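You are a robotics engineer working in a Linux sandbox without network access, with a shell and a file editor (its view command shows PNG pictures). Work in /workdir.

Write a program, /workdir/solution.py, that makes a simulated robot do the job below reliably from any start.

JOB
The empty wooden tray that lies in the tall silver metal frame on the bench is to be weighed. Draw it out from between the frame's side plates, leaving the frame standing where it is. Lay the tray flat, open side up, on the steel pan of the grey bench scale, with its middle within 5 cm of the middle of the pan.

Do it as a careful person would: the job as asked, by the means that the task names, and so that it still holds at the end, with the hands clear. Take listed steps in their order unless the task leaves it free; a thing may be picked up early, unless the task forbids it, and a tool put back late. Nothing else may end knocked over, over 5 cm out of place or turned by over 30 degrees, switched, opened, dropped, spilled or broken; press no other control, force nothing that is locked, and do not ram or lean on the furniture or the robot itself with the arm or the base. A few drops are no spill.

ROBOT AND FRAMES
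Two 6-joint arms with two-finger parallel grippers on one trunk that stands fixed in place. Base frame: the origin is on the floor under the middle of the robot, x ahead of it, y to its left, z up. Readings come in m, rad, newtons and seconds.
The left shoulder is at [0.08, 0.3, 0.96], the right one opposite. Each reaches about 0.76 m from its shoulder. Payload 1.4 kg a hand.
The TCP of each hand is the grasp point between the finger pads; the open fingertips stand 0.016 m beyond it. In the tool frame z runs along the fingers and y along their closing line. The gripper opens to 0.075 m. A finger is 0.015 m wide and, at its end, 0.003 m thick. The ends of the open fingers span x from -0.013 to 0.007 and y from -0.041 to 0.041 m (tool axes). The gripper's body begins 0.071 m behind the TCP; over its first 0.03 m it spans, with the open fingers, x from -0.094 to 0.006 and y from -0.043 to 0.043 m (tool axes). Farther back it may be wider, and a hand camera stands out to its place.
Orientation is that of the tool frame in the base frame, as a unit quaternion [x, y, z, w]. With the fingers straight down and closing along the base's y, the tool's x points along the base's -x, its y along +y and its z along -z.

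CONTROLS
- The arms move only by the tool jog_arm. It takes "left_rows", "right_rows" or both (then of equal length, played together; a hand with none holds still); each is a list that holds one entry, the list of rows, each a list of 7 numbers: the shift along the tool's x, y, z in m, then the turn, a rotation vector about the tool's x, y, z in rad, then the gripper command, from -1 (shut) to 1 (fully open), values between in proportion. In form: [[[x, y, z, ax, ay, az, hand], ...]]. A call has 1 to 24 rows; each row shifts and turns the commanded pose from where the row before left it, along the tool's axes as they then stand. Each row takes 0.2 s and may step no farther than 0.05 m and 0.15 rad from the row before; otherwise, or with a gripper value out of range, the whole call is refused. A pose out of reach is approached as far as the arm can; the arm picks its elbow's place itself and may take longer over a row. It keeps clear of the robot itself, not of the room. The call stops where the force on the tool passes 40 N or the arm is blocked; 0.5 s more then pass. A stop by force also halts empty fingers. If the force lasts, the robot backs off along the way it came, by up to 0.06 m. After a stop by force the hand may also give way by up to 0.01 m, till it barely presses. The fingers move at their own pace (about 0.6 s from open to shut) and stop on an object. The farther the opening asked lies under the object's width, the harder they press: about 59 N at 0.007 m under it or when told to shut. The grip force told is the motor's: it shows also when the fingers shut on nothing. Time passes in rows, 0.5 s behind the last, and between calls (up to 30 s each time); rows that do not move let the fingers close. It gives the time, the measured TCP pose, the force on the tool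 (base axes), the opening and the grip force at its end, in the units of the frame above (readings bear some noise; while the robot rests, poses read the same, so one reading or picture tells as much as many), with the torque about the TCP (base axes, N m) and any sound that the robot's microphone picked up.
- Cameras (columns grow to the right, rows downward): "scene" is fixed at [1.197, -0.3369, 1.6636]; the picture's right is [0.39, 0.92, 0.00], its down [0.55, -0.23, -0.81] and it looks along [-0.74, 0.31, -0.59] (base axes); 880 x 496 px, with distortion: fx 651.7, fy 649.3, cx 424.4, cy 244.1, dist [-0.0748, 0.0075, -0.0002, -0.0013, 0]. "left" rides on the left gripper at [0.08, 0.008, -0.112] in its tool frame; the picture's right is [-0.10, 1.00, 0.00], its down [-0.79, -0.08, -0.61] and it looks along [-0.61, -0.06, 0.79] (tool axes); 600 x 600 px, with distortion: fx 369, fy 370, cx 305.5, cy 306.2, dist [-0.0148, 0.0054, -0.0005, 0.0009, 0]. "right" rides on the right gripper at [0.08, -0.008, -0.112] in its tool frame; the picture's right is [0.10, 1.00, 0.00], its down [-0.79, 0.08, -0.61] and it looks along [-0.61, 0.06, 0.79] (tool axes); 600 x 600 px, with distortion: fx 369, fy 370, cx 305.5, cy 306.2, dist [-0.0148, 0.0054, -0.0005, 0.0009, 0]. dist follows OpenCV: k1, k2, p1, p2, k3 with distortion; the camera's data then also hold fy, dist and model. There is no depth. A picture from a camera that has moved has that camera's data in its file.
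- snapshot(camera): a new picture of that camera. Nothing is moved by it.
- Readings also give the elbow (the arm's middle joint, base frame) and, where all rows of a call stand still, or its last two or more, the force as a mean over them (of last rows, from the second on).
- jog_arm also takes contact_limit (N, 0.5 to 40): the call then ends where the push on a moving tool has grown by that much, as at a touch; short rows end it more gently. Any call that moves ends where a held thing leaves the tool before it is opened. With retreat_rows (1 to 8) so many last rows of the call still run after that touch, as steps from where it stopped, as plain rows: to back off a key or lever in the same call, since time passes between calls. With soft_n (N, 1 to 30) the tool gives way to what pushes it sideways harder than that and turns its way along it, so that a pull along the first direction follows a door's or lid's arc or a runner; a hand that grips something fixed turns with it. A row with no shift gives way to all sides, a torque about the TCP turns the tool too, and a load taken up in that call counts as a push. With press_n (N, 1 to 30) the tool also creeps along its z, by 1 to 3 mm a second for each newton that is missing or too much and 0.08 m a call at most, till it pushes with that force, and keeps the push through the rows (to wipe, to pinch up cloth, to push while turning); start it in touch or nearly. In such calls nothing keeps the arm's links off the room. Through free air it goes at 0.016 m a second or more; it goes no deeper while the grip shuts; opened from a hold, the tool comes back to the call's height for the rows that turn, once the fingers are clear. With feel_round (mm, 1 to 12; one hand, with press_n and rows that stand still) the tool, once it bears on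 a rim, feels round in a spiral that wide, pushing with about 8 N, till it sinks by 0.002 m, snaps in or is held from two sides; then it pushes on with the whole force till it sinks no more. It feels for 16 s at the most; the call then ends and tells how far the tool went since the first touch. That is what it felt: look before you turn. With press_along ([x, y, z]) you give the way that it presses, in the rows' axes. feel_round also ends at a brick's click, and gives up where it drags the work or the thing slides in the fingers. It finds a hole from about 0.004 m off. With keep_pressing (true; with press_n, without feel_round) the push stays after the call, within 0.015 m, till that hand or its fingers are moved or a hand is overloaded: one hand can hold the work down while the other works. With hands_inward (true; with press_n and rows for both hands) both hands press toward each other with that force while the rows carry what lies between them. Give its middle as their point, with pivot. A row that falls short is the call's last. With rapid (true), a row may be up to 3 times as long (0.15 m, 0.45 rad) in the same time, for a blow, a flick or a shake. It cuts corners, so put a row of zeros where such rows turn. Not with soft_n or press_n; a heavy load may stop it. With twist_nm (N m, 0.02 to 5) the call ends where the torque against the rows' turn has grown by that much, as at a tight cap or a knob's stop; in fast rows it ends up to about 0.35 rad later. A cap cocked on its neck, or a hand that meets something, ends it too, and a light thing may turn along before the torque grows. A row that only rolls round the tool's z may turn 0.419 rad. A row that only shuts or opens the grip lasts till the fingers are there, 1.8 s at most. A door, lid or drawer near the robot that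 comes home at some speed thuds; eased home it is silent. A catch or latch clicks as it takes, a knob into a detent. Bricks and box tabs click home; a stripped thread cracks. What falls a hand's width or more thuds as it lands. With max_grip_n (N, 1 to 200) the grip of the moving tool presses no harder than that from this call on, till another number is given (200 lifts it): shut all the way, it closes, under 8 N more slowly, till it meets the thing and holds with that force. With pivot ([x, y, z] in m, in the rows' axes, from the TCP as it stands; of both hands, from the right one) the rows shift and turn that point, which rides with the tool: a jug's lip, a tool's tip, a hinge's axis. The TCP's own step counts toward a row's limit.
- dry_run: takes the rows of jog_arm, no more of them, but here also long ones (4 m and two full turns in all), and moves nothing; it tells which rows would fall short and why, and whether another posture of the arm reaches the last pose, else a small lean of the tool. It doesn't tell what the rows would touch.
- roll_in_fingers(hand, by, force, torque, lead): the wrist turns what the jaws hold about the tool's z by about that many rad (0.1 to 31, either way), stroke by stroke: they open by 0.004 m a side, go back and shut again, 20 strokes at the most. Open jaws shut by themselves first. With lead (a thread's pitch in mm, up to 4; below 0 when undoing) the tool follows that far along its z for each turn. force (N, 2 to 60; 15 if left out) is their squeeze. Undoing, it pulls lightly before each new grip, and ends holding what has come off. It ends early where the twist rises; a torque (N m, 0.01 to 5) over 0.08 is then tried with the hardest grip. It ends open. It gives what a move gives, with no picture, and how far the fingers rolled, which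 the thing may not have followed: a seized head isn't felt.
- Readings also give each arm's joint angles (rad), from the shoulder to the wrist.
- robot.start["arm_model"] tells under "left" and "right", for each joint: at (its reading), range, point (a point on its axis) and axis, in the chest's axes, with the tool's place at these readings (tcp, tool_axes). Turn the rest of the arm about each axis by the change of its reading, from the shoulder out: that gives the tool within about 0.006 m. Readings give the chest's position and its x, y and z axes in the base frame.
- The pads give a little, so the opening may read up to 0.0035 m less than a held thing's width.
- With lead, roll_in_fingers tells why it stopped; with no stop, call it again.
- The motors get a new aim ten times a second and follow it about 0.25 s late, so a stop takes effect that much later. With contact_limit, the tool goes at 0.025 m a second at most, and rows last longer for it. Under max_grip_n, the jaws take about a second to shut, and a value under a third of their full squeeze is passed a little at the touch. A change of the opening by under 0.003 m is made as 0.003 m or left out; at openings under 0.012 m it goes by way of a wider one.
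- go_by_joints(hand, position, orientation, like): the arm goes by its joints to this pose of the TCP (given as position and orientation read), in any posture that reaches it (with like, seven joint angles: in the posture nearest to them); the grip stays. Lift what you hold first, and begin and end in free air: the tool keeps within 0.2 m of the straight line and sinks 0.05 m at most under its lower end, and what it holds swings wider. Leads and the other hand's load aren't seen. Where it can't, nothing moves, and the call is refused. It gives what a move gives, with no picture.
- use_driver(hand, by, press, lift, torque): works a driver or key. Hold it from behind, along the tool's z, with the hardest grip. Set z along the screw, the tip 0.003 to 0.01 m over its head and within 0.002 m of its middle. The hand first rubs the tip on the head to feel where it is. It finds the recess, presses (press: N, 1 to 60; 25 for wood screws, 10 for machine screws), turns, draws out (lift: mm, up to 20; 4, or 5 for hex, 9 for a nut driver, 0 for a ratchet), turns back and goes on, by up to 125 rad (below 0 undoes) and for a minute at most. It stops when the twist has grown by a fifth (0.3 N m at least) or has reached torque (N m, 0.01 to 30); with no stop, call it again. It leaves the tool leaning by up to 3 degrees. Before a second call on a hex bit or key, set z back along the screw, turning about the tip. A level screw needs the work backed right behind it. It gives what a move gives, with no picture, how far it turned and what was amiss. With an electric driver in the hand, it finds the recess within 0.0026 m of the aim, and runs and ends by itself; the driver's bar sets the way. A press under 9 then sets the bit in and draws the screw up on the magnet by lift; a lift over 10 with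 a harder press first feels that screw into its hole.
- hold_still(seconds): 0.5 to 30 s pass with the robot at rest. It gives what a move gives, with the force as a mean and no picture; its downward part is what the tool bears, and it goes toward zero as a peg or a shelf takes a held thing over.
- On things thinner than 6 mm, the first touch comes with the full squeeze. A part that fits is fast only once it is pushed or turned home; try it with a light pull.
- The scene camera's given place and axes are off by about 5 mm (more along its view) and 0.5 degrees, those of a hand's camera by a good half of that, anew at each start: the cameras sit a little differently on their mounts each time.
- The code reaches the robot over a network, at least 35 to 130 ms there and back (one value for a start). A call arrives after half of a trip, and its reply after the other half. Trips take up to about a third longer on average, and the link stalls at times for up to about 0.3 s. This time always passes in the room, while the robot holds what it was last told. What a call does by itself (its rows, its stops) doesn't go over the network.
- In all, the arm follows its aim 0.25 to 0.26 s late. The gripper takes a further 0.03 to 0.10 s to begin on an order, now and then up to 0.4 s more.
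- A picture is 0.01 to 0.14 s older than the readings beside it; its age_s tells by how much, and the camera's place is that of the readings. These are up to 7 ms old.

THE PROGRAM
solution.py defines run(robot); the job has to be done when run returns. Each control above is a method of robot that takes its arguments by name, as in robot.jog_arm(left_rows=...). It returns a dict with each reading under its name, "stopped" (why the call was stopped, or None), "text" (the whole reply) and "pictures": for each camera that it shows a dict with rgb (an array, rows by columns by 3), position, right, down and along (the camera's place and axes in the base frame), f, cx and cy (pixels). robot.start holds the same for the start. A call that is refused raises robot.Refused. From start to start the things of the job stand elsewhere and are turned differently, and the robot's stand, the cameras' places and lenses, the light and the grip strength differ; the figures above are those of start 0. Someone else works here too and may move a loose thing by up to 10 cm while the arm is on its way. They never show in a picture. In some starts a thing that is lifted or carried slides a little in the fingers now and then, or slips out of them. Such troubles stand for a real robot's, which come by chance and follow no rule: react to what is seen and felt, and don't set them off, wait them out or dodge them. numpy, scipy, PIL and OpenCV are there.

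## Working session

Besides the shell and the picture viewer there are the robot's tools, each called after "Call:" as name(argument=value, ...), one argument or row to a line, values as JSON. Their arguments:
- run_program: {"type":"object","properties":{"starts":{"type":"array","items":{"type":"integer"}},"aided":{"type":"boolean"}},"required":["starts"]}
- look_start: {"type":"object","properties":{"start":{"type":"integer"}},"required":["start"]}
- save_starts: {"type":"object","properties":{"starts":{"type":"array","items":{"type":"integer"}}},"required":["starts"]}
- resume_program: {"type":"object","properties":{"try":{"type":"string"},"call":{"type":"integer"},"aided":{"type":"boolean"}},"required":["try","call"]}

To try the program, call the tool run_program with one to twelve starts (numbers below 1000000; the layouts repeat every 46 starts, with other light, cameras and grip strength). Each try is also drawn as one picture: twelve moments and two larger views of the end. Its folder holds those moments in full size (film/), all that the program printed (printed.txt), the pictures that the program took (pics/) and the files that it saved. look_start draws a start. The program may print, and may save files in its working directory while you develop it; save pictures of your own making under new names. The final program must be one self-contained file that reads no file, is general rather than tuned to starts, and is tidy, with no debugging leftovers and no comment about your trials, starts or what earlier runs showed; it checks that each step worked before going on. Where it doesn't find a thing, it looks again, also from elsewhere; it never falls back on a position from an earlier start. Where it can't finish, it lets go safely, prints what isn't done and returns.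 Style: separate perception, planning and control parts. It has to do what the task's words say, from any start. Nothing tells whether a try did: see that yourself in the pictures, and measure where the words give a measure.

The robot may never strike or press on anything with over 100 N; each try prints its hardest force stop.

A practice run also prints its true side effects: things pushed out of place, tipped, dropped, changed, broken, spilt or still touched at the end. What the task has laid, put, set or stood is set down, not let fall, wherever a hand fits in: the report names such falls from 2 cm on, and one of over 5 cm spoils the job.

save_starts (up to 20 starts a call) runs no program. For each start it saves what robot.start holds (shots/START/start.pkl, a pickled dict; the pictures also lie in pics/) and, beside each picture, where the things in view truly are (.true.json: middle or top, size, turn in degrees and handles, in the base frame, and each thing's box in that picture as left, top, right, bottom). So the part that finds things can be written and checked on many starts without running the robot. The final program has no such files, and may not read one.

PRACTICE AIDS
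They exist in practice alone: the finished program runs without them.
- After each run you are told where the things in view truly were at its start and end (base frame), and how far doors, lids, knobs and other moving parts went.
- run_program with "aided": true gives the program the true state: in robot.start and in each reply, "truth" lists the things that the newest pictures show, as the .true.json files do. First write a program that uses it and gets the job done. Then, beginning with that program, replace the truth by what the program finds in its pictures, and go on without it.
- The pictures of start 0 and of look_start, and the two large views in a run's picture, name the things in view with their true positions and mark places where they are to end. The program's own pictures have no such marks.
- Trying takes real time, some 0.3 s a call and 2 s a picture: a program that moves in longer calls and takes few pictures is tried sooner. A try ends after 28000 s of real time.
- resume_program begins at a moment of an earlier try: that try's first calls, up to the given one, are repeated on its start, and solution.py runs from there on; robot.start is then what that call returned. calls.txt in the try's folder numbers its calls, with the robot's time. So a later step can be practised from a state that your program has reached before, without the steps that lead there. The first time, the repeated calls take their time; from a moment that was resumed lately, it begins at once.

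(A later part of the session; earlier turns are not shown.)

```bash
cd /workdir/dev; cat parts/e_job.py
```

```text
# ======================================================================================
# The job
# ======================================================================================

ATTEMPTS = 10
TOLERANCE = 0.05               # of the tray's middle from the pan's, as the job has it
OFF_COURSE = 0.025             # an arm that ends a move this far from its aim was held up
LOWEST_TRAVEL = 0.98
GUIDED = 0.02                  # a tray that reaches this deep into the slot can be pushed back in

# How far the tray may be off its supposed pose: shifts in m, then turns in rad.
FAR_SPREAD = (0.012, 0.012, 0.012, 0.05, 0.05, 0.05)
NEAR_SPREAD = (0.004, 0.004, 0.0015, 0.02, 0.02, 0.02)     # camera's axes; from close by, depth hardly shows
HELD_SPREAD = (0.007, 0.007, 0.007, 0.04, 0.15, 0.04)      # tool's axes; a pinch gives about its closing line


class Job:
    """Look, take the tray, draw it out, carry it, lay it down, and look again till it lies right."""

    def __init__(self, robot):
        self.robot, drive = robot, Drive(robot)
        self.watch, self.planner = Watch(), Planner(robot.start)
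        self.hands = {side: Hand(drive, side, arm.bias) for side, arm in self.planner.arms.items()}
        self.load = Load(drive, self.hands)
        self.failed_grips, self.laid = [], False

    # ---- looking ----

    @property
    def layout(self):
        return self.watch.layout._replace(tray=self.load.tray) if self.load.grips else self.watch.layout

    def picture(self, hand=None):
        """A new picture from a hand's camera, or else from the scene camera."""
        if hand is None:
            return Picture(self.robot.snapshot(camera="scene")["pictures"]["scene"])
        data = self.robot.snapshot(camera=hand.side)["pictures"][hand.side]
        return Picture(data, hand.pose @ inverse(hand.read_pose))

    def own_parts(self):
        """The robot's hands and arms, as things that hide others."""
        hands = [(gripper_solids(hand.opening), hand.pose, 0.008) for hand in self.hands.values()]
        arms = [(self.planner.arms[side].solids(hand.pose), np.eye(4), 0.0) for side, hand in self.hands.items()]
        return hands + arms

    def in_view(self):
        return self.own_parts() + ([([TRAY_BLOCK], self.load.tray, 0.008)] if self.load.grips else [])

    def survey(self):
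        """Find all three things; what the scene camera doesn't show is looked for from each hand."""
        missing = self.watch.survey(self.picture(), self.in_view())
        for side, hand in self.hands.items():
            if missing:
                self.travel(hand, self.planner.arms[side].lookout)
                picture = self.watch.righted(self.picture(hand), self.in_view(), missing)
                missing = self.watch.survey(picture, self.in_view(), missing)
                self.rest(hand)
        if missing:
            raise Setback(f"no camera shows the {' or the '.join(missing)}")

    def align(self, hand, spread):
        """Correct the hand's place by its camera's view of the tray; tells whether that showed."""
        frame, _, tray = self.layout
        attached = [(FRAME, frame, 0.002)] + [(gripper_solids(0.0), other.pose, 0.002) for other in self.load.hands]
        picture = self.picture(hand)
        seen = sight_tray(picture, tray, spread, pose(hand.pose[:3, 3], picture.pose[:3, :3]),
                          [(gripper_solids(hand.opening), hand.pose, 0.002)], attached)
        if seen is not None:
            hand.bias.learn(hand.read_pose, tray @ inverse(seen) @ hand.pose)
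        return seen is not None

    def has_slid(self, picture):
        """Whether the held tray shows off its supposed pose, which is then put right."""
        tray = self.load.tray
        seen = sight_tray(picture, tray, HELD_SPREAD, self.load.hands[0].pose,
                          self.own_parts() + self.watch.in_front_of("tray"))
        slid = seen is not None and np.linalg.norm(apply(seen - tray, TRAY_BLOCK.corners), axis=1).max() > MOVED
        if slid:
            self.load.is_seen_at(seen)
            print("   slid", self.load.hang[:3, 3].round(3), np.degrees(turn_vector(self.load.hang[:3, :3])).round(1))  # DEBUG
        return slid

    # ---- moving an empty hand ----

    @property
    def idle_hands(self):
        return [hand for side, hand in self.hands.items() if side not in self.load.grips]

    def travel(self, hand, goal):
        """Follow a planned route; where the arm is held up, plan anew from there."""
        distance, angle = gap_between(hand.pose, goal)
        if distance < OFF_COURSE and angle < 0.1:
            return
        for _ in range(3):
            tools = {side: other.pose for side, other in self.hands.items()}
            route = self.planner.empty_route(hand.side, tools, goal, self.layout)
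            print("   route", round(route.least, 3))  # DEBUG
            for waypoint in route.poses:
                hand.step_to(waypoint, BRISK)
                if gap_between(hand.pose, waypoint)[0] > OFF_COURSE:
                    break
            else:
                return
        raise Setback(f"the {hand.side} arm is held up on its way")

    def rest(self, hand):
        hand.bias.forget()
        if hand.pose[2, 3] < LOWEST_TRAVEL - 0.04:
            hand.step_to(shifted(hand.pose, (-0.01, 0, LOWEST_TRAVEL - hand.pose[2, 3])), BRISK)
        self.travel(hand, self.planner.arms[hand.side].rest)

    def leave(self, hand):
        """Open one hand and, if it is at the tray, lift it off the wall."""
        self.load.grips.pop(hand.side, None)
        if hand.fingers == SHUT:
            hand.set_fingers(HALF_OPEN)
        tray = self.layout.tray
        if tray is not None and TRAY_BLOCK.distance(apply(inverse(tray), hand.pose[:3, 3])) < 0.018:
            hand.move_to(way_clear(hand.pose), SLOW)

    def withdraw(self):
        """Take the hands that hold nothing off the tray and back to their rest."""
        for hand in self.idle_hands:
            self.leave(hand)
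        for hand in self.idle_hands:
            self.rest(hand)

    # ---- taking hold ----

    def take(self, hand, grip):
        """Bring the fingers over the wall by sight and pinch it."""
        tray = self.layout.tray
        grasp, near = tray @ grip, way_in(tray, grip)[1]
        self.travel(hand, self.planner.viewpoint(hand.side, grip, self.layout))
        if not self.load.grips:
            picture = self.picture()
            for name in Layout._fields:
                if self.watch.has_moved(name, picture, self.in_view()):
                    raise Setback(f"the {name} has been moved")
        if not self.align(hand, FAR_SPREAD):
            raise Setback("the hand's camera does not show the tray where it was expected")
        hand.move_to(near, CAREFUL)
        if gap_between(hand.pose, near)[0] > OFF_COURSE:
            raise Setback(f"the {hand.side} hand does not get over the tray's wall")
        if not self.align(hand, NEAR_SPREAD):
            raise Setback("the tray is no longer in front of the fingers")
        for _ in range(3):
            hand.move_to(grasp, SLOW)
            self.align(hand, NEAR_SPREAD)
            distance, angle = gap_between(hand.pose, grasp)
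            if distance < 0.0045 and angle < 0.03:
                break
        if distance > 0.012:
            raise Setback(f"the {hand.side} hand does not get down on the tray's wall")
        if not hand.pinch():
            raise Setback("the fingers did not close on the tray's wall alone")
        self.load.add(hand, tray)

    def pick_up(self):
        """Take the tray with one hand and, if both are to carry it, draw it far enough for the other."""
        grips = self.planner.choose(self.layout, self.failed_grips)
        if grips is None:
            raise Setback("neither hand can take the tray and bring it to the pan")
        print("   plan", [(side, stance_of(grip).round(3)) for side, grip in grips.items()])  # DEBUG
        self.failed_grips.append(grips)
        for side, grip in grips.items():
            if self.load.grips:
                self.draw(HALF_OUT)
                self.watch.places["tray"] = drawn(self.watch.layout, HALF_OUT)
            self.take(self.hands[side], grip)

    def regrip(self):
        """Take hold again with the hand that slipped off; if the other can finish alone, one try is enough."""
        (side, grip), = self.load.lost.items()
        if self.planner.landing(self.load.grips, self.layout) is not None:
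            self.load.lost = {}
        hand = self.hands[side]
        self.leave(hand)
        self.has_slid(self.picture())
        self.travel(hand, self.planner.viewpoint(side, grip, self.layout))
        self.has_slid(self.picture(hand))
        self.take(hand, grip)

    # ---- moving the tray ----

    def slide_to(self, goal):
        self.load.move_to(shifted(goal, (0, 0, 0.003)), SLOW)
        if gap_between(self.load.pose, goal)[0] > 0.013:
            raise Setback("the tray sticks in the slot")

    def draw(self, depth):
        """Pull the tray along the slot till it reaches no deeper than this, making sure that the frame stays."""
        start, goal = self.load.pose, drawn(self.watch.layout, depth)
        length = depth_in_frame(self.layout) - depth
        if length > 0.005:
            for pulled in np.linspace(min(0.03, length), length, int(length / 0.06) + 2):
                self.load.step_to(blend(start, shifted(goal, (0, 0, 0.003)), pulled / length), SLOW)
                if self.watch.has_moved("frame", self.picture(), self.in_view()):
                    raise Setback("the frame came along with the tray")
            self.slide_to(goal)

    def lift(self):
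        """Raise the tray off what it lay on, unless it is up already."""
        height = self.watch.layout.tray[2, 3] + FIRST_LIFT
        if self.load.pose[2, 3] < height - 0.01:
            self.load.move_to(levelled(self.load.pose, height), SLOW)

    def carry_to(self, place):
        """Bring the tray over a place, looking on the way; tells whether it got there with no need to plan anew."""
        looked_at, idle = self.load.pose, {hand.side: hand.pose for hand in self.idle_hands}
        route, lag = self.planner.laden_route(self.load.grips, idle, looked_at, hovering(place), self.layout), 0.0
        print("   landing", place[:3, 3].round(3), round(yaw_of(place), 2), round(route.least, 3))  # DEBUG
        for waypoint in route.poses:
            last = waypoint is route.poses[-1]
            self.load.step_to(waypoint, SLOW if last else CAREFUL)
            print("   load", self.load.tray[:3, 3].round(3), np.degrees(turn_vector(self.load.tray[:3, :3])).round(1), "aim", waypoint[:3, 3].round(3))  # DEBUG
            reached = self.load.pose
            lag += apply(waypoint - reached, self.load.held_at)
            if np.linalg.norm(lag) > 2 * OFF_COURSE:
                self.load.step_to(shifted(reached, np.maximum(-lag, (-np.inf, -np.inf, 0))), SLOW)
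                raise Setback("the tray is held up on its way")
            if last or gap_between(reached, looked_at)[0] > 0.06:
                picture, looked_at = self.picture(), reached
                if self.has_slid(picture) and not last:
                    self.load.step_to(levelled(self.load.pose, max(self.load.pose[2, 3], reached[2, 3])), SLOW)
                    return False
                if self.watch.has_moved("scale", picture, self.in_view()):
                    return False
        return True

    def set_down(self, place):
        """From just over a place, lower the tray till it is borne, and only then let go."""
        self.load.lower_until_borne(self.load.height - place[2, 3] + 0.03)
        if max(hand.pose[2, 3] for hand in self.load.hands) > place[2, 3] + TRAY_HALF[2] + 0.035:
            raise Setback("the tray does not come to lie flat")
        self.watch.places["tray"] = self.load.tray
        self.load.release()
        self.withdraw()

    def lay(self, place):
        """From hovering over a place to lying on it."""
        self.load.step_to(shifted(place, (0, 0, np.clip(self.load.pose[2, 3] - place[2, 3], 0.005, 0.018))), SLOW)
        self.set_down(place)

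    def deliver(self):
        """From wherever it is held, bring the tray onto the pan, wherever that is by then."""
        self.draw(WHOLLY_OUT)
        self.lift()
        for _ in range(8):
            landing = self.planner.landing(self.load.grips, self.layout)
            if landing is None:
                raise Setback("the pan is out of reach")
            place, leaving = landing
            if not self.carry_to(place):
                continue
            if not leaving:
                self.lay(place)
                self.failed_grips, self.laid = [], True
                return
            self.leave(self.hands[leaving[0]])
        raise Setback("the tray does not get over the pan")

    def put_back(self):
        """If the held tray is still in the slot, push it back to where it lay last and let go."""
        if self.load.grips and depth_in_frame(self.layout) > GUIDED:
            self.slide_to(self.watch.layout.tray)
            self.set_down(self.watch.layout.tray)

    def set_aside(self):
        """Leave the held tray on a bare part of the bench."""
        self.draw(WHOLLY_OUT)
        self.lift()
        picture = self.picture()
        bare = [place for place in self.planner.refuges(self.load.grips, self.layout)
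                if wood_cover(picture, place, self.in_view(), border=0.02) < 0.02]
        if not bare or not any(self.carry_to(bare[0]) for _ in range(3)):
            raise Setback("there is no safe place to leave the tray, so it is still held")
        self.lay(bare[0])

    # ---- the whole ----

    def attempt(self):
        """Carry on from whatever state the last attempt left; tells whether nothing remains to be done."""
        if self.load.lost:
            self.regrip()
        else:
            self.withdraw()
            self.put_back()
        if not self.load.grips:
            self.survey()
            print("   tray from pan", apply(inverse(self.layout.scale), self.layout.tray[:3, 3]).round(3))  # DEBUG
            if self.laid and off_centre(self.layout) < WELL_CENTRED:
                return True
            self.pick_up()
        self.deliver()
        return False

    def wind_up(self):
        """Let go safely and take a last look; gives what is amiss, or None."""
        try:
            self.withdraw()
            self.put_back()
            if self.load.grips:
                self.set_aside()
            self.survey()
        except Setback as setback:
            return f"the tray is not known to lie on the pan ({setback})"
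        return None if off_centre(self.layout) < TOLERANCE else "the tray does not lie on the middle of the pan"

    def do(self):
        """Gives None when the tray lies on the pan, else what is amiss."""
        self.watch.survey(Picture(self.robot.start["pictures"]["scene"]), self.in_view())
        setbacks = collections.Counter()
        for _ in range(ATTEMPTS):
            try:
                if self.attempt():
                    return None
            except Setback as setback:
                print(f"Setback: {setback}.")
                if isinstance(setback, Drop):
                    self.watch.places["tray"], self.laid = setback.place, False
                setbacks[str(setback)] += 1
                if setbacks[str(setback)] > 3:
                    break
        return self.wind_up()


def run(robot):
    amiss = Job(robot).do()
    print("Done: the tray lies on the pan." if amiss is None else f"Not done: {amiss}.")
```

```bash
cd /workdir/dev; cat parts/c_plan.py; ls; cat lib.py
```

```text
# ======================================================================================
# Planning
# ======================================================================================

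COMFORT = 0.04                 # a clearance beyond which nothing more is gained
JOINT_RESERVE = 0.03           # rad kept free of the joints' limits while a hand's bias is not known
PAIR_RESERVE = 0.015           # reach kept unused by arms that carry together; stretched, they work against each other
FRAME_MARGIN = 0.008           # extra room for the frame, which has to stay put
HALF_OUT = 0.081               # reaching this deep into the frame, the tray still lies safely on the bench
WHOLLY_OUT = -0.018
FIRST_LIFT = 0.035
HOVER = 0.04                   # height over the pan at which carrying ends
POST_GAP = 0.008               # the tray's aim lies this far from the pan's middle, away from the post
PINCH_DEPTH = 0.019            # the fingertips reach this far under the rim
PITCHES = np.radians([25, 38, 49, 52, 55])
SHORTFALLS = (0.015, 0.04, 0.07, 0.1, 0.13, 0.16, 0.2, 0.25)
PAN_MARGIN = 0.04              # the tray's middle is never set down nearer to the pan's edge
WELL_CENTRED = 0.032           # a tray farther than this from the pan's middle is taken up again

BENCH = box((0.27, 1.5), (-1.5, 1.5), (0.6, BENCH_TOP))
STAND = box((-0.15, 0.155), (-0.43, 0.43), (0.6, 0.855))
MAST = box((-0.09, -0.026), (-0.032, 0.032), (0.85, 1.8))

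# Balls (x, y, z, radius) that cover the half-open hand with its camera, and the tray.
HAND_BALLS = np.array([(x, s * y, z, radius) for x, y, z, radius in (
    (0.0, 0.018, 0.008, 0.008), (-0.014, 0.02, -0.025, 0.017), (-0.083, 0.03, -0.058, 0.01),
    (0.0, 0.03, -0.062, 0.012), (-0.079, 0.03, -0.088, 0.015), (-0.009, 0.03, -0.088, 0.015),
    (-0.044, 0.012, -0.105, 0.04), (0.04, 0.006, -0.125, 0.014), (0.084, 0.009, -0.123, 0.022)) for s in (1, -1)])
TRAY_BALLS = np.array([(x, y, 0.0, TRAY_HALF[2]) for i, x in enumerate(np.linspace(-0.115, 0.115, 10))
                       for j, y in enumerate(np.linspace(-0.063, 0.063, 6)) if i in (0, 9) or j in (0, 5)])

# One hand's pose on the tray and, for each spot, the costs of hovering and of setting down, and the reach to spare.
Hold = collections.namedtuple("Hold", "side grip over onto reach")
Route = collections.namedtuple("Route", "poses cost least")


def tools_at(stances):
    """Tool poses for rows of (x, y, z, heading, forward pitch), the closing line lying level."""
    stances = np.asarray(stances, float).reshape(-1, 5)
    tools = np.tile(np.eye(4), (len(stances), 1, 1))
    tools[:, :3, :3] = Rotation.from_euler("ZY", stances[:, 3:] * (1, -1)).as_matrix() @ FINGERS_DOWN
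    tools[:, :3, 3] = stances[:, :3]
    return tools


def stance_of(tool):
    heading = np.arctan2(-tool[0, 1], tool[1, 1])
    ahead = tool[0, 2] * np.cos(heading) + tool[1, 2] * np.sin(heading)
    return np.r_[tool[:3, 3], heading, np.arctan2(ahead, -tool[2, 2])]


def dot(first, second):
    return (first * second).sum(axis=-1)


def carried(places, balls):
    """Balls given in a thing's own axes, for each of its poses."""
    middles = balls[:, :3] @ places[:, :3, :3].transpose(0, 2, 1) + places[:, None, :3, 3]
    return np.concatenate([middles, np.broadcast_to(balls[:, 3:], middles.shape[:2] + (1,))], axis=2)


def gap_to_solids(balls, solids, place=np.eye(4)):
    middles = apply(inverse(place), balls[..., :3])
    return np.min([(solid.distance(middles) - balls[..., 3]).min(axis=1) for solid in solids], axis=0)


def gap_to_balls(balls, others):
    distances = np.linalg.norm(balls[:, :, None, :3] - others[:, None, :, :3], axis=3)
    return (distances - balls[:, :, None, 3] - others[:, None, :, 3]).min(axis=(1, 2))


def gap_to_rod(balls, one_end, other_end, radius):
    one_end, span = (np.reshape(v, (-1, 1, 3)) for v in (one_end, other_end - one_end))
    offsets = balls[..., :3] - one_end
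    part = np.clip(dot(offsets, span) / dot(span, span), 0, 1)
    return (np.linalg.norm(offsets - part[..., None] * span, axis=2) - balls[..., 3]).min(axis=1) - radius


class Arm:
    """Closed-form kinematics of a turret, three hinges in its upright plane and two wrist joints."""

    def __init__(self, start, side):
        model, moving = start["arm_model"][side], [0, 1, 3, 4, 5, 6]
        chest = pose(start["chest position"], np.array(start["chest axes"], float).T)
        points = apply(chest, model["point"])[moving]
        axes = np.array(model["axis"])[moving] @ chest[:3, :3].T
        tool = chest @ pose(model["tcp"], np.array(model["tool_axes"], float).T)
        wrist = points[5] + axes[5] * dot(axes[5], points[4] - points[5])
        self.turret = np.r_[points[0, :2], points[1, 2]]
        self.lengths = np.linalg.norm(np.diff([self.turret, *points[1:4], wrist], axis=0), axis=1)
        self.wrist = apply(inverse(tool), wrist)
        self.ranges = np.array(model["range"])[moving] - np.array(model["at"])[moving, None]
        self.bias = Bias()
        self.first_angles, own_axes, _, _ = self._solve(tool[None])
        self.signs = np.sign(dot(own_axes[0], axes))
        self.rest = self._held_out(0.29, 0.11, np.radians(50), np.radians(25))
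        self.lookout = self._held_out(0.24, 0.2, np.radians(-25), np.radians(35))

    def _held_out(self, ahead, up, outward, pitch):
        """The tool's pose before the turret when that is swung outward by an angle."""
        heading = np.sign(self.turret[1]) * outward
        return tools_at([*(self.turret + turn((0, 0, heading)) @ (ahead, 0, up)), heading, pitch])[0]

    def _solve(self, tools):
        """Angles and axes of the joints, (shoulder, elbow, knuckle, wrist), and the reach to spare."""
        tools = self.bias.read_poses(tools)
        offset, upper, fore, link = self.lengths
        fingers = tools[:, :3, 2]
        wrist = tools[:, :3, :3] @ self.wrist + tools[:, :3, 3]
        azimuth = np.arctan2(wrist[:, 1] - self.turret[1], wrist[:, 0] - self.turret[0])
        ahead = np.stack([np.cos(azimuth), np.sin(azimuth), 0 * azimuth], axis=1)
        up = np.broadcast_to([0, 0, 1.0], ahead.shape)
        across = np.cross(up, ahead)

        def lean(vectors):
            return np.arctan2(dot(vectors, ahead), vectors[:, 2])

        def leaning(angles):
            return np.sin(angles)[:, None] * ahead + np.cos(angles)[:, None] * up

        shoulder = self.turret + offset * ahead
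        knuckle = wrist - link * leaning(lean(fingers))
        span = np.linalg.norm(knuckle - shoulder, axis=1)
        first = lean(knuckle - shoulder) - np.arccos(np.clip(
            (upper ** 2 + span ** 2 - fore ** 2) / (2 * upper * span), -1, 1))
        elbow = shoulder + upper * leaning(first)
        second, third = lean(knuckle - elbow), lean(fingers)
        swing_axis = np.cross(leaning(third), across)
        angles = [azimuth, first, second - first, third - second, np.arcsin(np.clip(dot(fingers, across), -1, 1)),
                  np.arctan2(dot(tools[:, :3, 1], swing_axis), -dot(tools[:, :3, 0], swing_axis))]
        return (np.stack(angles, axis=1), np.stack([up, across, across, across, swing_axis, fingers], axis=1),
                (shoulder, elbow, knuckle, wrist), upper + fore - span)

    def posture(self, tools):
        """The joints' room (as metres), the reach to spare, the arm's four corners and its balls."""
        angles, axes, corners, reach = self._solve(tools)
        change = self.signs * ((angles - self.first_angles + np.pi) % (2 * np.pi) - np.pi)
        play = np.minimum(change - self.ranges[:, 0], self.ranges[:, 1] - change).min(axis=1)
        play -= 0.0 if self.bias.known else JOINT_RESERVE
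        _, elbow, knuckle, wrist = corners
        middles = [elbow, (2 * elbow + knuckle) / 3, (elbow + 2 * knuckle) / 3, knuckle,
                   *(wrist + along * axes[:, 4] for along in (-0.035, 0.035, 0.06))]
        radii = np.broadcast_to(np.array([0.05, 0.035, 0.035, 0.045, 0.04, 0.04, 0.038])[:, None], (len(tools), 7, 1))
        return 0.2 * play, reach, corners, np.concatenate([np.stack(middles, axis=1), radii], axis=2)

    def outline(self, tools):
        """Balls round the hand and the whole arm, with the margin that the robot keeps at its wrists."""
        _, _, (shoulder, elbow, _, _), arm = self.posture(tools)
        arm[:, 4:6, 3] += 0.011
        upper = np.c_[(shoulder + elbow) / 2, np.full(len(tools), 0.05)]
        return np.concatenate([carried(tools, HAND_BALLS), arm, upper[:, None]], axis=1)

    def solids(self, tool):
        """The links as rough solids in the base frame, to tell what they hide from a camera."""
        corners = [corner[0] for corner in self._solve(tool[None])[2]] + [apply(tool, (-0.044, 0, -0.1))]
        star = 0.05 * np.r_[np.eye(3), -np.eye(3)]
        return [Solid(np.r_[a + star, b + star]) for a, b in zip(corners, corners[1:])]


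def crowding(room):
    """0 where all clearances are comfortable, 1 for each that is used up, far more beyond that."""
    return (np.maximum(1 - room / COMFORT, 0) ** 2 + 40 * np.maximum(-room / COMFORT, 0)).sum(axis=-1)


def price(room):
    """The crowding, or infinity where something would touch."""
    return np.where(room.min(axis=-1) > -0.003, crowding(room), np.inf)


def grip_choices():
    """Tool poses in the tray's frame that pinch a wall at its rim, the hand leaning along the wall."""
    stances = []
    for quarter, side, pitch in itertools.product(range(4), (1, -1), PITCHES):
        length, width = TRAY_HALF[:2] if quarter % 2 == 0 else TRAY_HALF[1::-1]
        rear = -length + max(0.021, TRAY_WALL + 0.016 * np.tan(pitch))
        height = TRAY_HALF[2] - PINCH_DEPTH + 0.016 * np.cos(pitch) + 0.007 * np.sin(pitch)
        for along in (rear, rear / 2, 0.0):
            point = turn((0, 0, quarter * np.pi / 2)) @ (along, side * (width - TRAY_WALL / 2), height)
            stances.append([*point, quarter * np.pi / 2, pitch])
    return tools_at(stances)


def way_in(tray, grip):
    """Tool poses from which a hand looks at the tray: one that shows all of it, and one just over the grip."""
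    *_, heading, pitch = stance_of(grip)
    forward, point = turn((0, 0, heading))[:, 0], grip[:3, 3]
    behind = np.abs(forward) @ TRAY_HALF + forward @ point
    far = [*(point - (0.06 + behind / 2) * forward + (0, 0, 0.08)), heading, min(pitch, 1.05 - 4.2 * behind)]
    near = [*(point - 0.012 * forward + (0, 0, 0.036)), heading, pitch]
    return tray @ tools_at([far, near])


def way_clear(tool):
    """Where an opened hand is off the tray's wall."""
    return shifted(tool, turn((0, 0, stance_of(tool)[3])) @ (-0.004, 0, 0.045))


def depth_in_frame(layout):
    """How far the tray reaches into the slot from the robot's side; below 0 if it lies before or beside it."""
    in_frame = inverse(layout.frame) @ layout.tray
    along = apply(in_frame, TRAY_BLOCK.corners)[:, 0]
    beside = abs(in_frame[1, 3]) > FRAME_HALF[1] or along.min() > FRAME_HALF[0]
    return -np.inf if beside else along.max() + FRAME_HALF[0]


def drawn(layout, depth):
    """The tray's pose when pulled toward the robot till it reaches no deeper than this into the frame."""
    return shifted(layout.tray, -layout.frame[:3, 0] * max(0.0, depth_in_frame(layout) - depth))


def pickup_way(layout):
    """The tray's poses where each hand takes it, where it comes free, and where carrying begins."""
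    out = drawn(layout, WHOLLY_OUT)
    return [layout.tray, drawn(layout, HALF_OUT), out, shifted(out, (0, 0, FIRST_LIFT))]


def off_centre(layout):
    """How far the tray's middle lies from the pan's; infinite if it isn't up there."""
    x, y, z = apply(inverse(layout.scale), layout.tray[:3, 3])
    return float(np.hypot(x, y)) if z > 0 else np.inf


def hovering(tray):
    """Where carrying ends, for a tray that is to be set down at this pose."""
    toward_robot = -tray[:2, 3] / np.linalg.norm(tray[:2, 3])
    return shifted(tray, (*0.02 * toward_robot, HOVER))


def subdivided(poses, parts):
    return np.array([blend(a, b, k / parts) for a, b in zip(poses, poses[1:]) for k in range(parts)] + [poses[-1]])


def alike(grips, others):
    return list(grips) == list(others) and all(gap_between(grips[side], others[side])[0] < 0.02 for side in grips)


class Spots:
    """Poses of the tray at the pan, on it or short of it, with their costs: best central, square and little turned."""

    def __init__(self, layout, turrets):
        middle = np.array([-POST_GAP, 0.0])
        ways = apply(inverse(layout.scale), [*turrets, np.mean(turrets, axis=0)])[:, :2]
        aims = [middle] + [middle + short * way / np.linalg.norm(way) for way in ways for short in SHORTFALLS]
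        xs, ys, yaws = np.array([(*aim, yaw) for aim in aims for yaw in np.radians(np.arange(-180, 180, 10))]).T
        self.places = layout.scale @ np.array([flat_pose(x, y, TRAY_HALF[2], yaw) for x, y, yaw in zip(xs, ys, yaws)])
        self.hovers = np.array([hovering(place) for place in self.places])
        self.central = np.hypot(xs, ys) < WELL_CENTRED - 0.005
        self.on_pan = (np.abs(np.c_[xs, ys]) < PAN_HALF - PAN_MARGIN).all(axis=1)
        turned = np.abs((yaws + yaw_of(layout.scale) - yaw_of(layout.tray) + np.pi) % (2 * np.pi) - np.pi)
        beside_frame = gap_to_solids(carried(self.places, TRAY_BALLS), [FRAME_BLOCK], layout.frame)
        self.costs = (price(beside_frame[:, None] - 0.02) + 0.3 * np.abs(np.sin(2 * yaws)) + 0.2 * np.abs(np.sin(yaws))
                      + 0.2 * turned + 20 * np.hypot(xs, ys) + 0.6 * ~self.central)

    def costs_for(self, holds):
        """One hand sets the tray down on the pan; two do so in its middle, or one leaves the rest to the other."""
        if len(holds) == 1:
            return np.where(self.on_pan, self.costs + holds[0].over + holds[0].onto, np.inf)
        alone = self.costs_for([self.finisher(holds)]).min()
        hover = sum(np.where(hold.reach > PAIR_RESERVE, hold.over, np.inf) for hold in holds)
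        return self.costs + hover + np.where(self.central, sum(hold.onto for hold in holds), alone)

    def finisher(self, holds):
        return min(holds, key=lambda hold: self.costs_for([hold]).min())


def best_route(start, goal, room_at, pitch_scatter=0.0):
    """A short and roomy way between two tool poses: its poses, its cost and its least clearance."""
    ends, random = np.array([stance_of(start), stance_of(goal)]), np.random.default_rng(0)
    weights, scatter = np.array([1, 1, 1, 0.15, 0.12]), np.array([0.09, 0.09, 0.05, 0.5, pitch_scatter])
    knots, steps = np.linspace(0, 1, 5), np.linspace(0, 1, 33)
    between = np.array([np.interp(steps, knots, unit) for unit in np.eye(5)]).T
    bends = np.sin(np.pi * np.outer(knots, [1, 2, 3])) / [1, 2, 3]

    def judged(routes):
        stances = between @ routes
        room = room_at(tools_at(stances)).reshape(len(routes), len(steps), -1)
        lengths = np.linalg.norm(np.diff(stances, axis=1) * weights, axis=2)
        crowded = crowding(room)
        costs = (lengths * (1 + 2 * (crowded[:, 1:] + crowded[:, :-1]))).sum(axis=1)
        return costs + 0.05 * crowded[:, 1:-1].max(axis=1), room[:, 1:-1].min(axis=(1, 2))

    best = (ends[0] + np.outer(knots, ends[1] - ends[0]))[None]
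    costs, least = judged(best)
    for size in np.geomspace(1.0, 0.08, 12) if least[0] < COMFORT else ():
        changes = bends @ random.normal(size=(60, 3, 5)) * scatter * size
        tried = best[random.integers(len(best), size=len(changes))] + changes
        best, costs, least = (np.concatenate(pair) for pair in zip((best, costs, least), (tried, *judged(tried))))
        best, costs, least = (values[np.argsort(costs)[:5]] for values in (best, costs, least))
    return Route(list(tools_at(best[0, 1:-1])) + [goal], float(costs[0]), float(least[0]))


class Planner:
    """Chooses hands, grips and routes by the room that they leave to the things and to the robot."""

    def __init__(self, start):
        self.arms = {side: Arm(start, side) for side in ("left", "right")}

    def arm_room(self, side, tools, layout, grip=None, free=True):
        """One arm's clearances, a row for each tool pose.

        With a grip the tray rides with the tool. Unless `free`, the hand is at the tray and the
        tray is at what bears it, so those gaps don't count.
        """
        play, reach, (shoulder, elbow, _, _), arm = self.arms[side].posture(tools)
        hand = carried(tools, HAND_BALLS)
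        tray = hand[:, :0] if grip is None else carried(tools @ inverse(grip), TRAY_BALLS)
        outer = np.concatenate([hand, tray, arm[:, 4:]], axis=1)
        loose = np.concatenate([hand, arm] + [tray] * free, axis=1)
        gaps = [play, 2 * (reach - 0.005), gap_to_rod(outer, shoulder, elbow, 0.047), gap_to_solids(outer, [MAST]),
                gap_to_solids(outer, [STAND]), gap_to_solids(loose[:, 2:], [BENCH])]
        for name, other in self.arms.items():
            top = 0.0 if name == side else 0.15
            gaps.append(gap_to_rod(outer, other.turret - (0, 0, 0.11), other.turret + (0, 0, top), 0.055))
        if layout.frame is not None:
            gaps.append(gap_to_solids(loose, [FRAME_BLOCK], layout.frame) - FRAME_MARGIN)
        if layout.scale is not None:
            gaps.append(gap_to_solids(loose, SCALE[:2], layout.scale))
            gaps.append(gap_to_solids(np.concatenate([loose, tray], axis=1), SCALE[2:], layout.scale))
        if layout.tray is not None and grip is None and free:
            gaps.append(gap_to_solids(loose, [TRAY_BLOCK], layout.tray))
        return np.stack(gaps, axis=1)

    def apart(self, tools):
        """The gap between the two arms, for each side's tool poses."""
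        return gap_to_balls(*(self.arms[side].outline(poses) for side, poses in tools.items()))

    def empty_route(self, side, tools, goal, layout):
        """The way of an empty hand, from where both tools are, while the other arm holds still."""
        def room_at(poses):
            both = {name: poses if name == side else tool[None] for name, tool in tools.items()}
            return np.column_stack([self.arm_room(side, poses, layout), self.apart(both)])

        return best_route(tools[side], goal, room_at, pitch_scatter=0.25)

    def laden_room(self, grips, trays, layout, free=True):
        tools = {side: trays @ grip for side, grip in grips.items()}
        gaps = [self.arm_room(side, tools[side], layout, grip, free) for side, grip in grips.items()]
        return np.column_stack(gaps + [self.apart(tools)] if len(grips) == 2 else gaps)

    def laden_route(self, grips, idle, start, goal, layout):
        """The way of the held tray; `idle` has the tool's pose of an arm that holds still meanwhile."""
        down = pose(rotation=FINGERS_DOWN)

        def room_at(poses):
            trays = poses @ down
            gaps = [self.laden_room(grips, trays, layout)]
            for side, tool in idle.items():
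                moving = [self.arms[name].outline(trays @ grip) for name, grip in grips.items()]
                gaps.append(gap_to_balls(np.concatenate([carried(trays, TRAY_BALLS), *moving], axis=1),
                                         self.arms[side].outline(tool[None])))
            return np.column_stack(gaps)

        route = best_route(start @ down, goal @ down, room_at)
        return route._replace(poses=[place @ down for place in route.poses])

    def viewpoint(self, side, grip, layout):
        """The farthest pose on a hand's way in to the tray for which its arm has room."""
        poses = subdivided(way_in(layout.tray, grip), 5)
        room = self.arm_room(side, poses, layout, free=False).min(axis=1)
        return poses[np.argmax(np.minimum(room, -0.003))]

    def pickup_cost(self, side, grip, way, layout):
        """The cost of taking the tray at the first pose of a way and going with it to the last."""
        if (way[0] @ grip)[2, 2] > -0.3:
            return np.inf
        room = np.r_[self.arm_room(side, way_in(way[0], grip), layout, free=False),
                     self.arm_room(side, way @ grip, layout, grip, free=False)]
        return price(room.min(axis=0))

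    def spots(self, layout):
        return Spots(layout, [arm.turret for arm in self.arms.values()])

    def hold(self, side, grip, spots, layout, leeway=0.0):
        over, onto = (price(self.arm_room(side, places @ grip, layout, grip, free=False) + leeway)
                      for places in (spots.hovers, spots.places))
        reach = self.arms[side].posture(spots.hovers @ grip)[1]
        return Hold(side, grip, over, np.maximum(onto - np.minimum(over, 100), 0), reach)

    def holds(self, way, spots, layout):
        """Each hold with which a hand can go this way with the tray, and the cost of that."""
        costs = [(self.pickup_cost(side, grip, way, layout), side, grip)
                 for side, grip in itertools.product(self.arms, grip_choices())]
        return [(cost, self.hold(side, grip, spots, layout)) for cost, side, grip in costs if np.isfinite(cost)]

    def best_spot(self, holds, spots):
        """The cost and the number of the best spot for these holds."""
        costs = spots.costs_for(holds)
        likely = np.argsort(costs)[:40]
        costs = costs[likely]
        if len(holds) == 2 and np.isfinite(costs[0]):
            costs += price(self.apart({hold.side: spots.hovers[likely] @ hold.grip for hold in holds})[:, None])
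        return costs.min(), likely[costs.argmin()]

    def landing(self, grips, layout):
        """Where to bring the held tray, with the sides that let go before it is set down; None if there's no place."""
        spots = self.spots(layout)
        for leeway in (0.0, 0.01):
            holds = [self.hold(side, grip, spots, layout, leeway) for side, grip in grips.items()]
            cost, best = self.best_spot(holds, spots)
            if np.isfinite(cost):
                helpers = [hold.side for hold in holds if hold is not spots.finisher(holds)]
                return spots.places[best], [] if spots.central[best] else helpers
        return None

    def refuges(self, grips, layout):
        """Places on the bench beside the frame where the held tray could be left, the roomiest first."""
        places = layout.frame @ np.array([flat_pose(x, y, TRAY_HALF[2], yaw) for x, y, yaw in itertools.product(
            (-0.1, -0.07), np.arange(-0.4, 0.41, 0.04), np.radians(np.arange(-180, 180, 15)))])
        balls = carried(places, TRAY_BALLS)
        beside = [gap_to_solids(balls, solids, where) - 0.015
                  for solids, where in (([FRAME_BLOCK], layout.frame), (SCALE, layout.scale))]
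        costs = price(np.column_stack([self.laden_room(grips, places, layout, free=False), *beside]))
        return places[np.argsort(costs)[:np.isfinite(costs).sum()]]

    def one_handed(self, way, spots, layout):
        return [(cost, [hold]) for cost, hold in self.holds(subdivided(way, 3), spots, layout)]

    def two_handed(self, way, spots, layout):
        """Pairs of holds of which the first draws the tray half out and the second then joins in."""
        shared, pairs = subdivided(way[1:], 3), []
        for (cost, first), (more, second) in itertools.product(self.holds(subdivided(way, 3), spots, layout),
                                                               self.holds(shared, spots, layout)):
            if first.side != second.side:
                gaps = self.apart({first.side: np.r_[shared[[0, 0]], shared] @ first.grip,
                                   second.side: np.r_[way_in(shared[0], second.grip), shared @ second.grip]})
                pairs.append((cost + more + price(gaps.min(keepdims=True)), [first, second]))
        return [(cost, holds) for cost, holds in pairs if np.isfinite(cost)]

    def choose(self, layout, shunned=()):
        """The best grips by side, in the order of taking the tray, or None; those like the shunned ones come last.

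        On its way from the bench the tray may pass over the floor, so both hands carry it if they can.
        """
        way, spots = pickup_way(layout), self.spots(layout)
        kinds = [self.two_handed, self.one_handed]
        for kind in kinds if np.isinf(off_centre(layout)) else kinds[::-1]:
            options = []
            for cost, holds in kind(way, spots, layout):
                grips = {hold.side: hold.grip for hold in holds}
                spot_cost, best = self.best_spot(holds, spots)
                lever = np.linalg.norm(np.mean([hold.grip[:2, 3] for hold in holds], axis=0))
                options.append((cost + spot_cost + 5 * lever + sum(alike(grips, old) for old in shunned), grips, best))
            tried, routed = [], []
            for cost, grips, best in sorted(options, key=lambda option: option[0]):
                if np.isinf(cost) or len(routed) == 3 or len(tried) == 8:
                    break
                if not any(alike(grips, old) for old in tried):
                    tried.append(grips)
                    idle = {side: arm.rest for side, arm in self.arms.items() if side not in grips}
                    route = self.laden_route(grips, idle, way[-1], spots.hovers[best], layout)
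                    print("   option", round(cost, 2), round(route.cost, 2), round(route.least, 3), [(side, stance_of(grip).round(2)) for side, grip in grips.items()], apply(inverse(layout.scale), spots.places[best][:3, 3]).round(3), round(yaw_of(spots.places[best]), 2))  # DEBUG
                    if route.least > -0.003:
                        routed.append((cost + route.cost, grips))
            if routed:
                return min(routed, key=lambda option: option[0])[1]
        return None
a.jpg
b.jpg
bound.pkl
cal.py
cf.txt
cs.txt
dbg.py
e1.py
e2.py
e3.py
e4.py
expbase.py
fault.py
lg.sh
lib.py
mk.sh
mm.py
mont.py
o1.txt
o2.txt
o3.txt
o4.txt
o5.txt
o6.txt
parts
parts_v1
parts_v2
parts_v3
parts_v4
parts_v5
reach.py
rp.py
sh2.py
sheet.py
sheet0.jpg
sheet12.jpg
sheet18.jpg
sheet24.jpg
sheet30.jpg
sheet6.jpg
t1.py
t10.py
t11.py
t12.py
t12s.py
t13.py
t14.py
t15.py
t16.py
t17.py
t18.py
t2.py
t3.py
t4.py
t5.py
t6.py
t7.py
t8.py
t9.py
tab.py
vis.py
x1.py
x2.py
import pickle,json,cv2,numpy as np
from scipy.spatial.transform import Rotation as Rot
def load(s): return pickle.load(open(f'/workdir/shots/{s}/start.pkl','rb'))
def truth(s):
    T={}
    for c in ['scene','left','right']:
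        for t in json.load(open(f'/workdir/shots/{s}/pics/000_{c}.true.json'))['things']: T.setdefault(t['name'],t)
    tr=np.array(T['empty wooden tray']['centre'])
    pan=np.array(T['bench scale pan']['top']) if 'bench scale pan' in T else tr+[0.06,0.33,0.088]
    return tr,pan,T
def KR(p):
    K=np.array([[p['f'],0,p['cx']],[0,p.get('fy',p['f']),p['cy']],[0,0,1.]])
    return K,np.array([p['right'],p['down'],p['along']],float),np.array(p['position'],float),np.array(p.get('dist',[0]*5),float)
def proj(p,X):
    K,R,c,d=KR(p); Y=(np.atleast_2d(X)-c)@R.T
    return cv2.projectPoints(Y.reshape(-1,1,3),np.zeros(3),np.zeros(3),K,d)[0].reshape(-1,2)
def ray(p,uv):
    K,R,c,d=KR(p); n=cv2.undistortPoints(np.array(uv,float).reshape(-1,1,2),K,d).reshape(-1,2)
    v=np.c_[n,np.ones(len(n))]@R
    return c,v/np.linalg.norm(v,axis=1)[:,None]
def onz(p,uv,z):
    c,v=ray(p,uv); return c+v*((z-c[2])/v[:,2])[:,None]
def tri(obs):
    A=np.zeros((3,3));b=np.zeros(3)
    for p,uv in obs:
        c,v=ray(p,uv);v=v[0];M=np.eye(3)-np.outer(v,v);A+=M;b+=M@c
    return np.linalg.solve(A,b)

class Arm:
    def __init__(s,start,hand):
        m=start['arm_model'][hand]; k=[0,1,3,4,5,6]
        s.at=np.array(m['at'])[k]; s.rng=np.array(m['range'])[k]
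        c=np.array(start['chest position'])
        s.pt=np.array(m['point'])[k]+c; s.ax=np.array(m['axis'])[k]; s.ax/=np.linalg.norm(s.ax,axis=1)[:,None]
        s.tcp=np.array(m['tcp'])+c; s.R0=np.array(m['tool_axes']).T
    def fk(s,q):
        R=np.eye(3);t=np.zeros(3);pts=[];axs=[]
        for i in range(6):
            pts.append(R@s.pt[i]+t);axs.append(R@s.ax[i])
            Ri=cv2.Rodrigues(s.ax[i]*(q[i]-s.at[i]))[0]
            t=t+R@(s.pt[i]-Ri@s.pt[i]);R=R@Ri
        return R@s.tcp+t,R@s.R0,np.array(pts),np.array(axs)
    def ik(s,p,R,q=None,it=60):
        q=s.at.copy() if q is None else q.copy()
        for _ in range(it):
            P,Q,pts,axs=s.fk(q)
            e=np.r_[p-P,0.3*cv2.Rodrigues(R@Q.T)[0].ravel()]
            if np.linalg.norm(e)<1e-4: break
            J=np.r_[np.cross(axs,P-pts).T,0.3*axs.T]
            dq=J.T@np.linalg.solve(J@J.T+1e-4*np.eye(6),e)
            dq*=min(1,0.4/max(abs(dq).max(),1e-9))
            q=np.clip(q+dq,s.rng[:,0],s.rng[:,1])
        return q,np.linalg.norm(e)
    def margin(s,q): return np.minimum(q-s.rng[:,0],s.rng[:,1]-q).min()
def rx(a): return Rot.from_rotvec([a,0,0]).as_matrix()
def ry(a): return Rot.from_rotvec([0,a,0]).as_matrix()
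def rz(a): return Rot.from_rotvec([0,0,a]).as_matrix()
DOWN=np.diag([-1.,1,-1])

def getpic(run,name):
    p=json.load(open(f'/workdir/runs/{run}/pics/{name}.json')); p['rgb']=cv2.imread(f'/workdir/runs/{run}/pics/{name}.png')[:,:,::-1].copy(); return p
def boxedges(c,h):
    C=np.array([[x,y,z] for x in(-1,1) for y in(-1,1) for z in(-1,1)])
    return [(c+C[i]*h,c+C[j]*h) for i in range(8) for j in range(i) if (C[i]!=C[j]).sum()==1]
def draw(im,p,edges,col,k=1,o=(0,0)):
    for a,b in edges:
        u=(proj(p,np.linspace(a,b,8))+0.5-o)*k-0.5
        cv2.polylines(im,[np.round(u*16).astype(np.int32)],False,col,1,cv2.LINE_AA,4)
def onplane(p,uv,ax,val):
    c,v=ray(p,uv); return c+v*((val-c[ax])/v[:,ax])[:,None]
```

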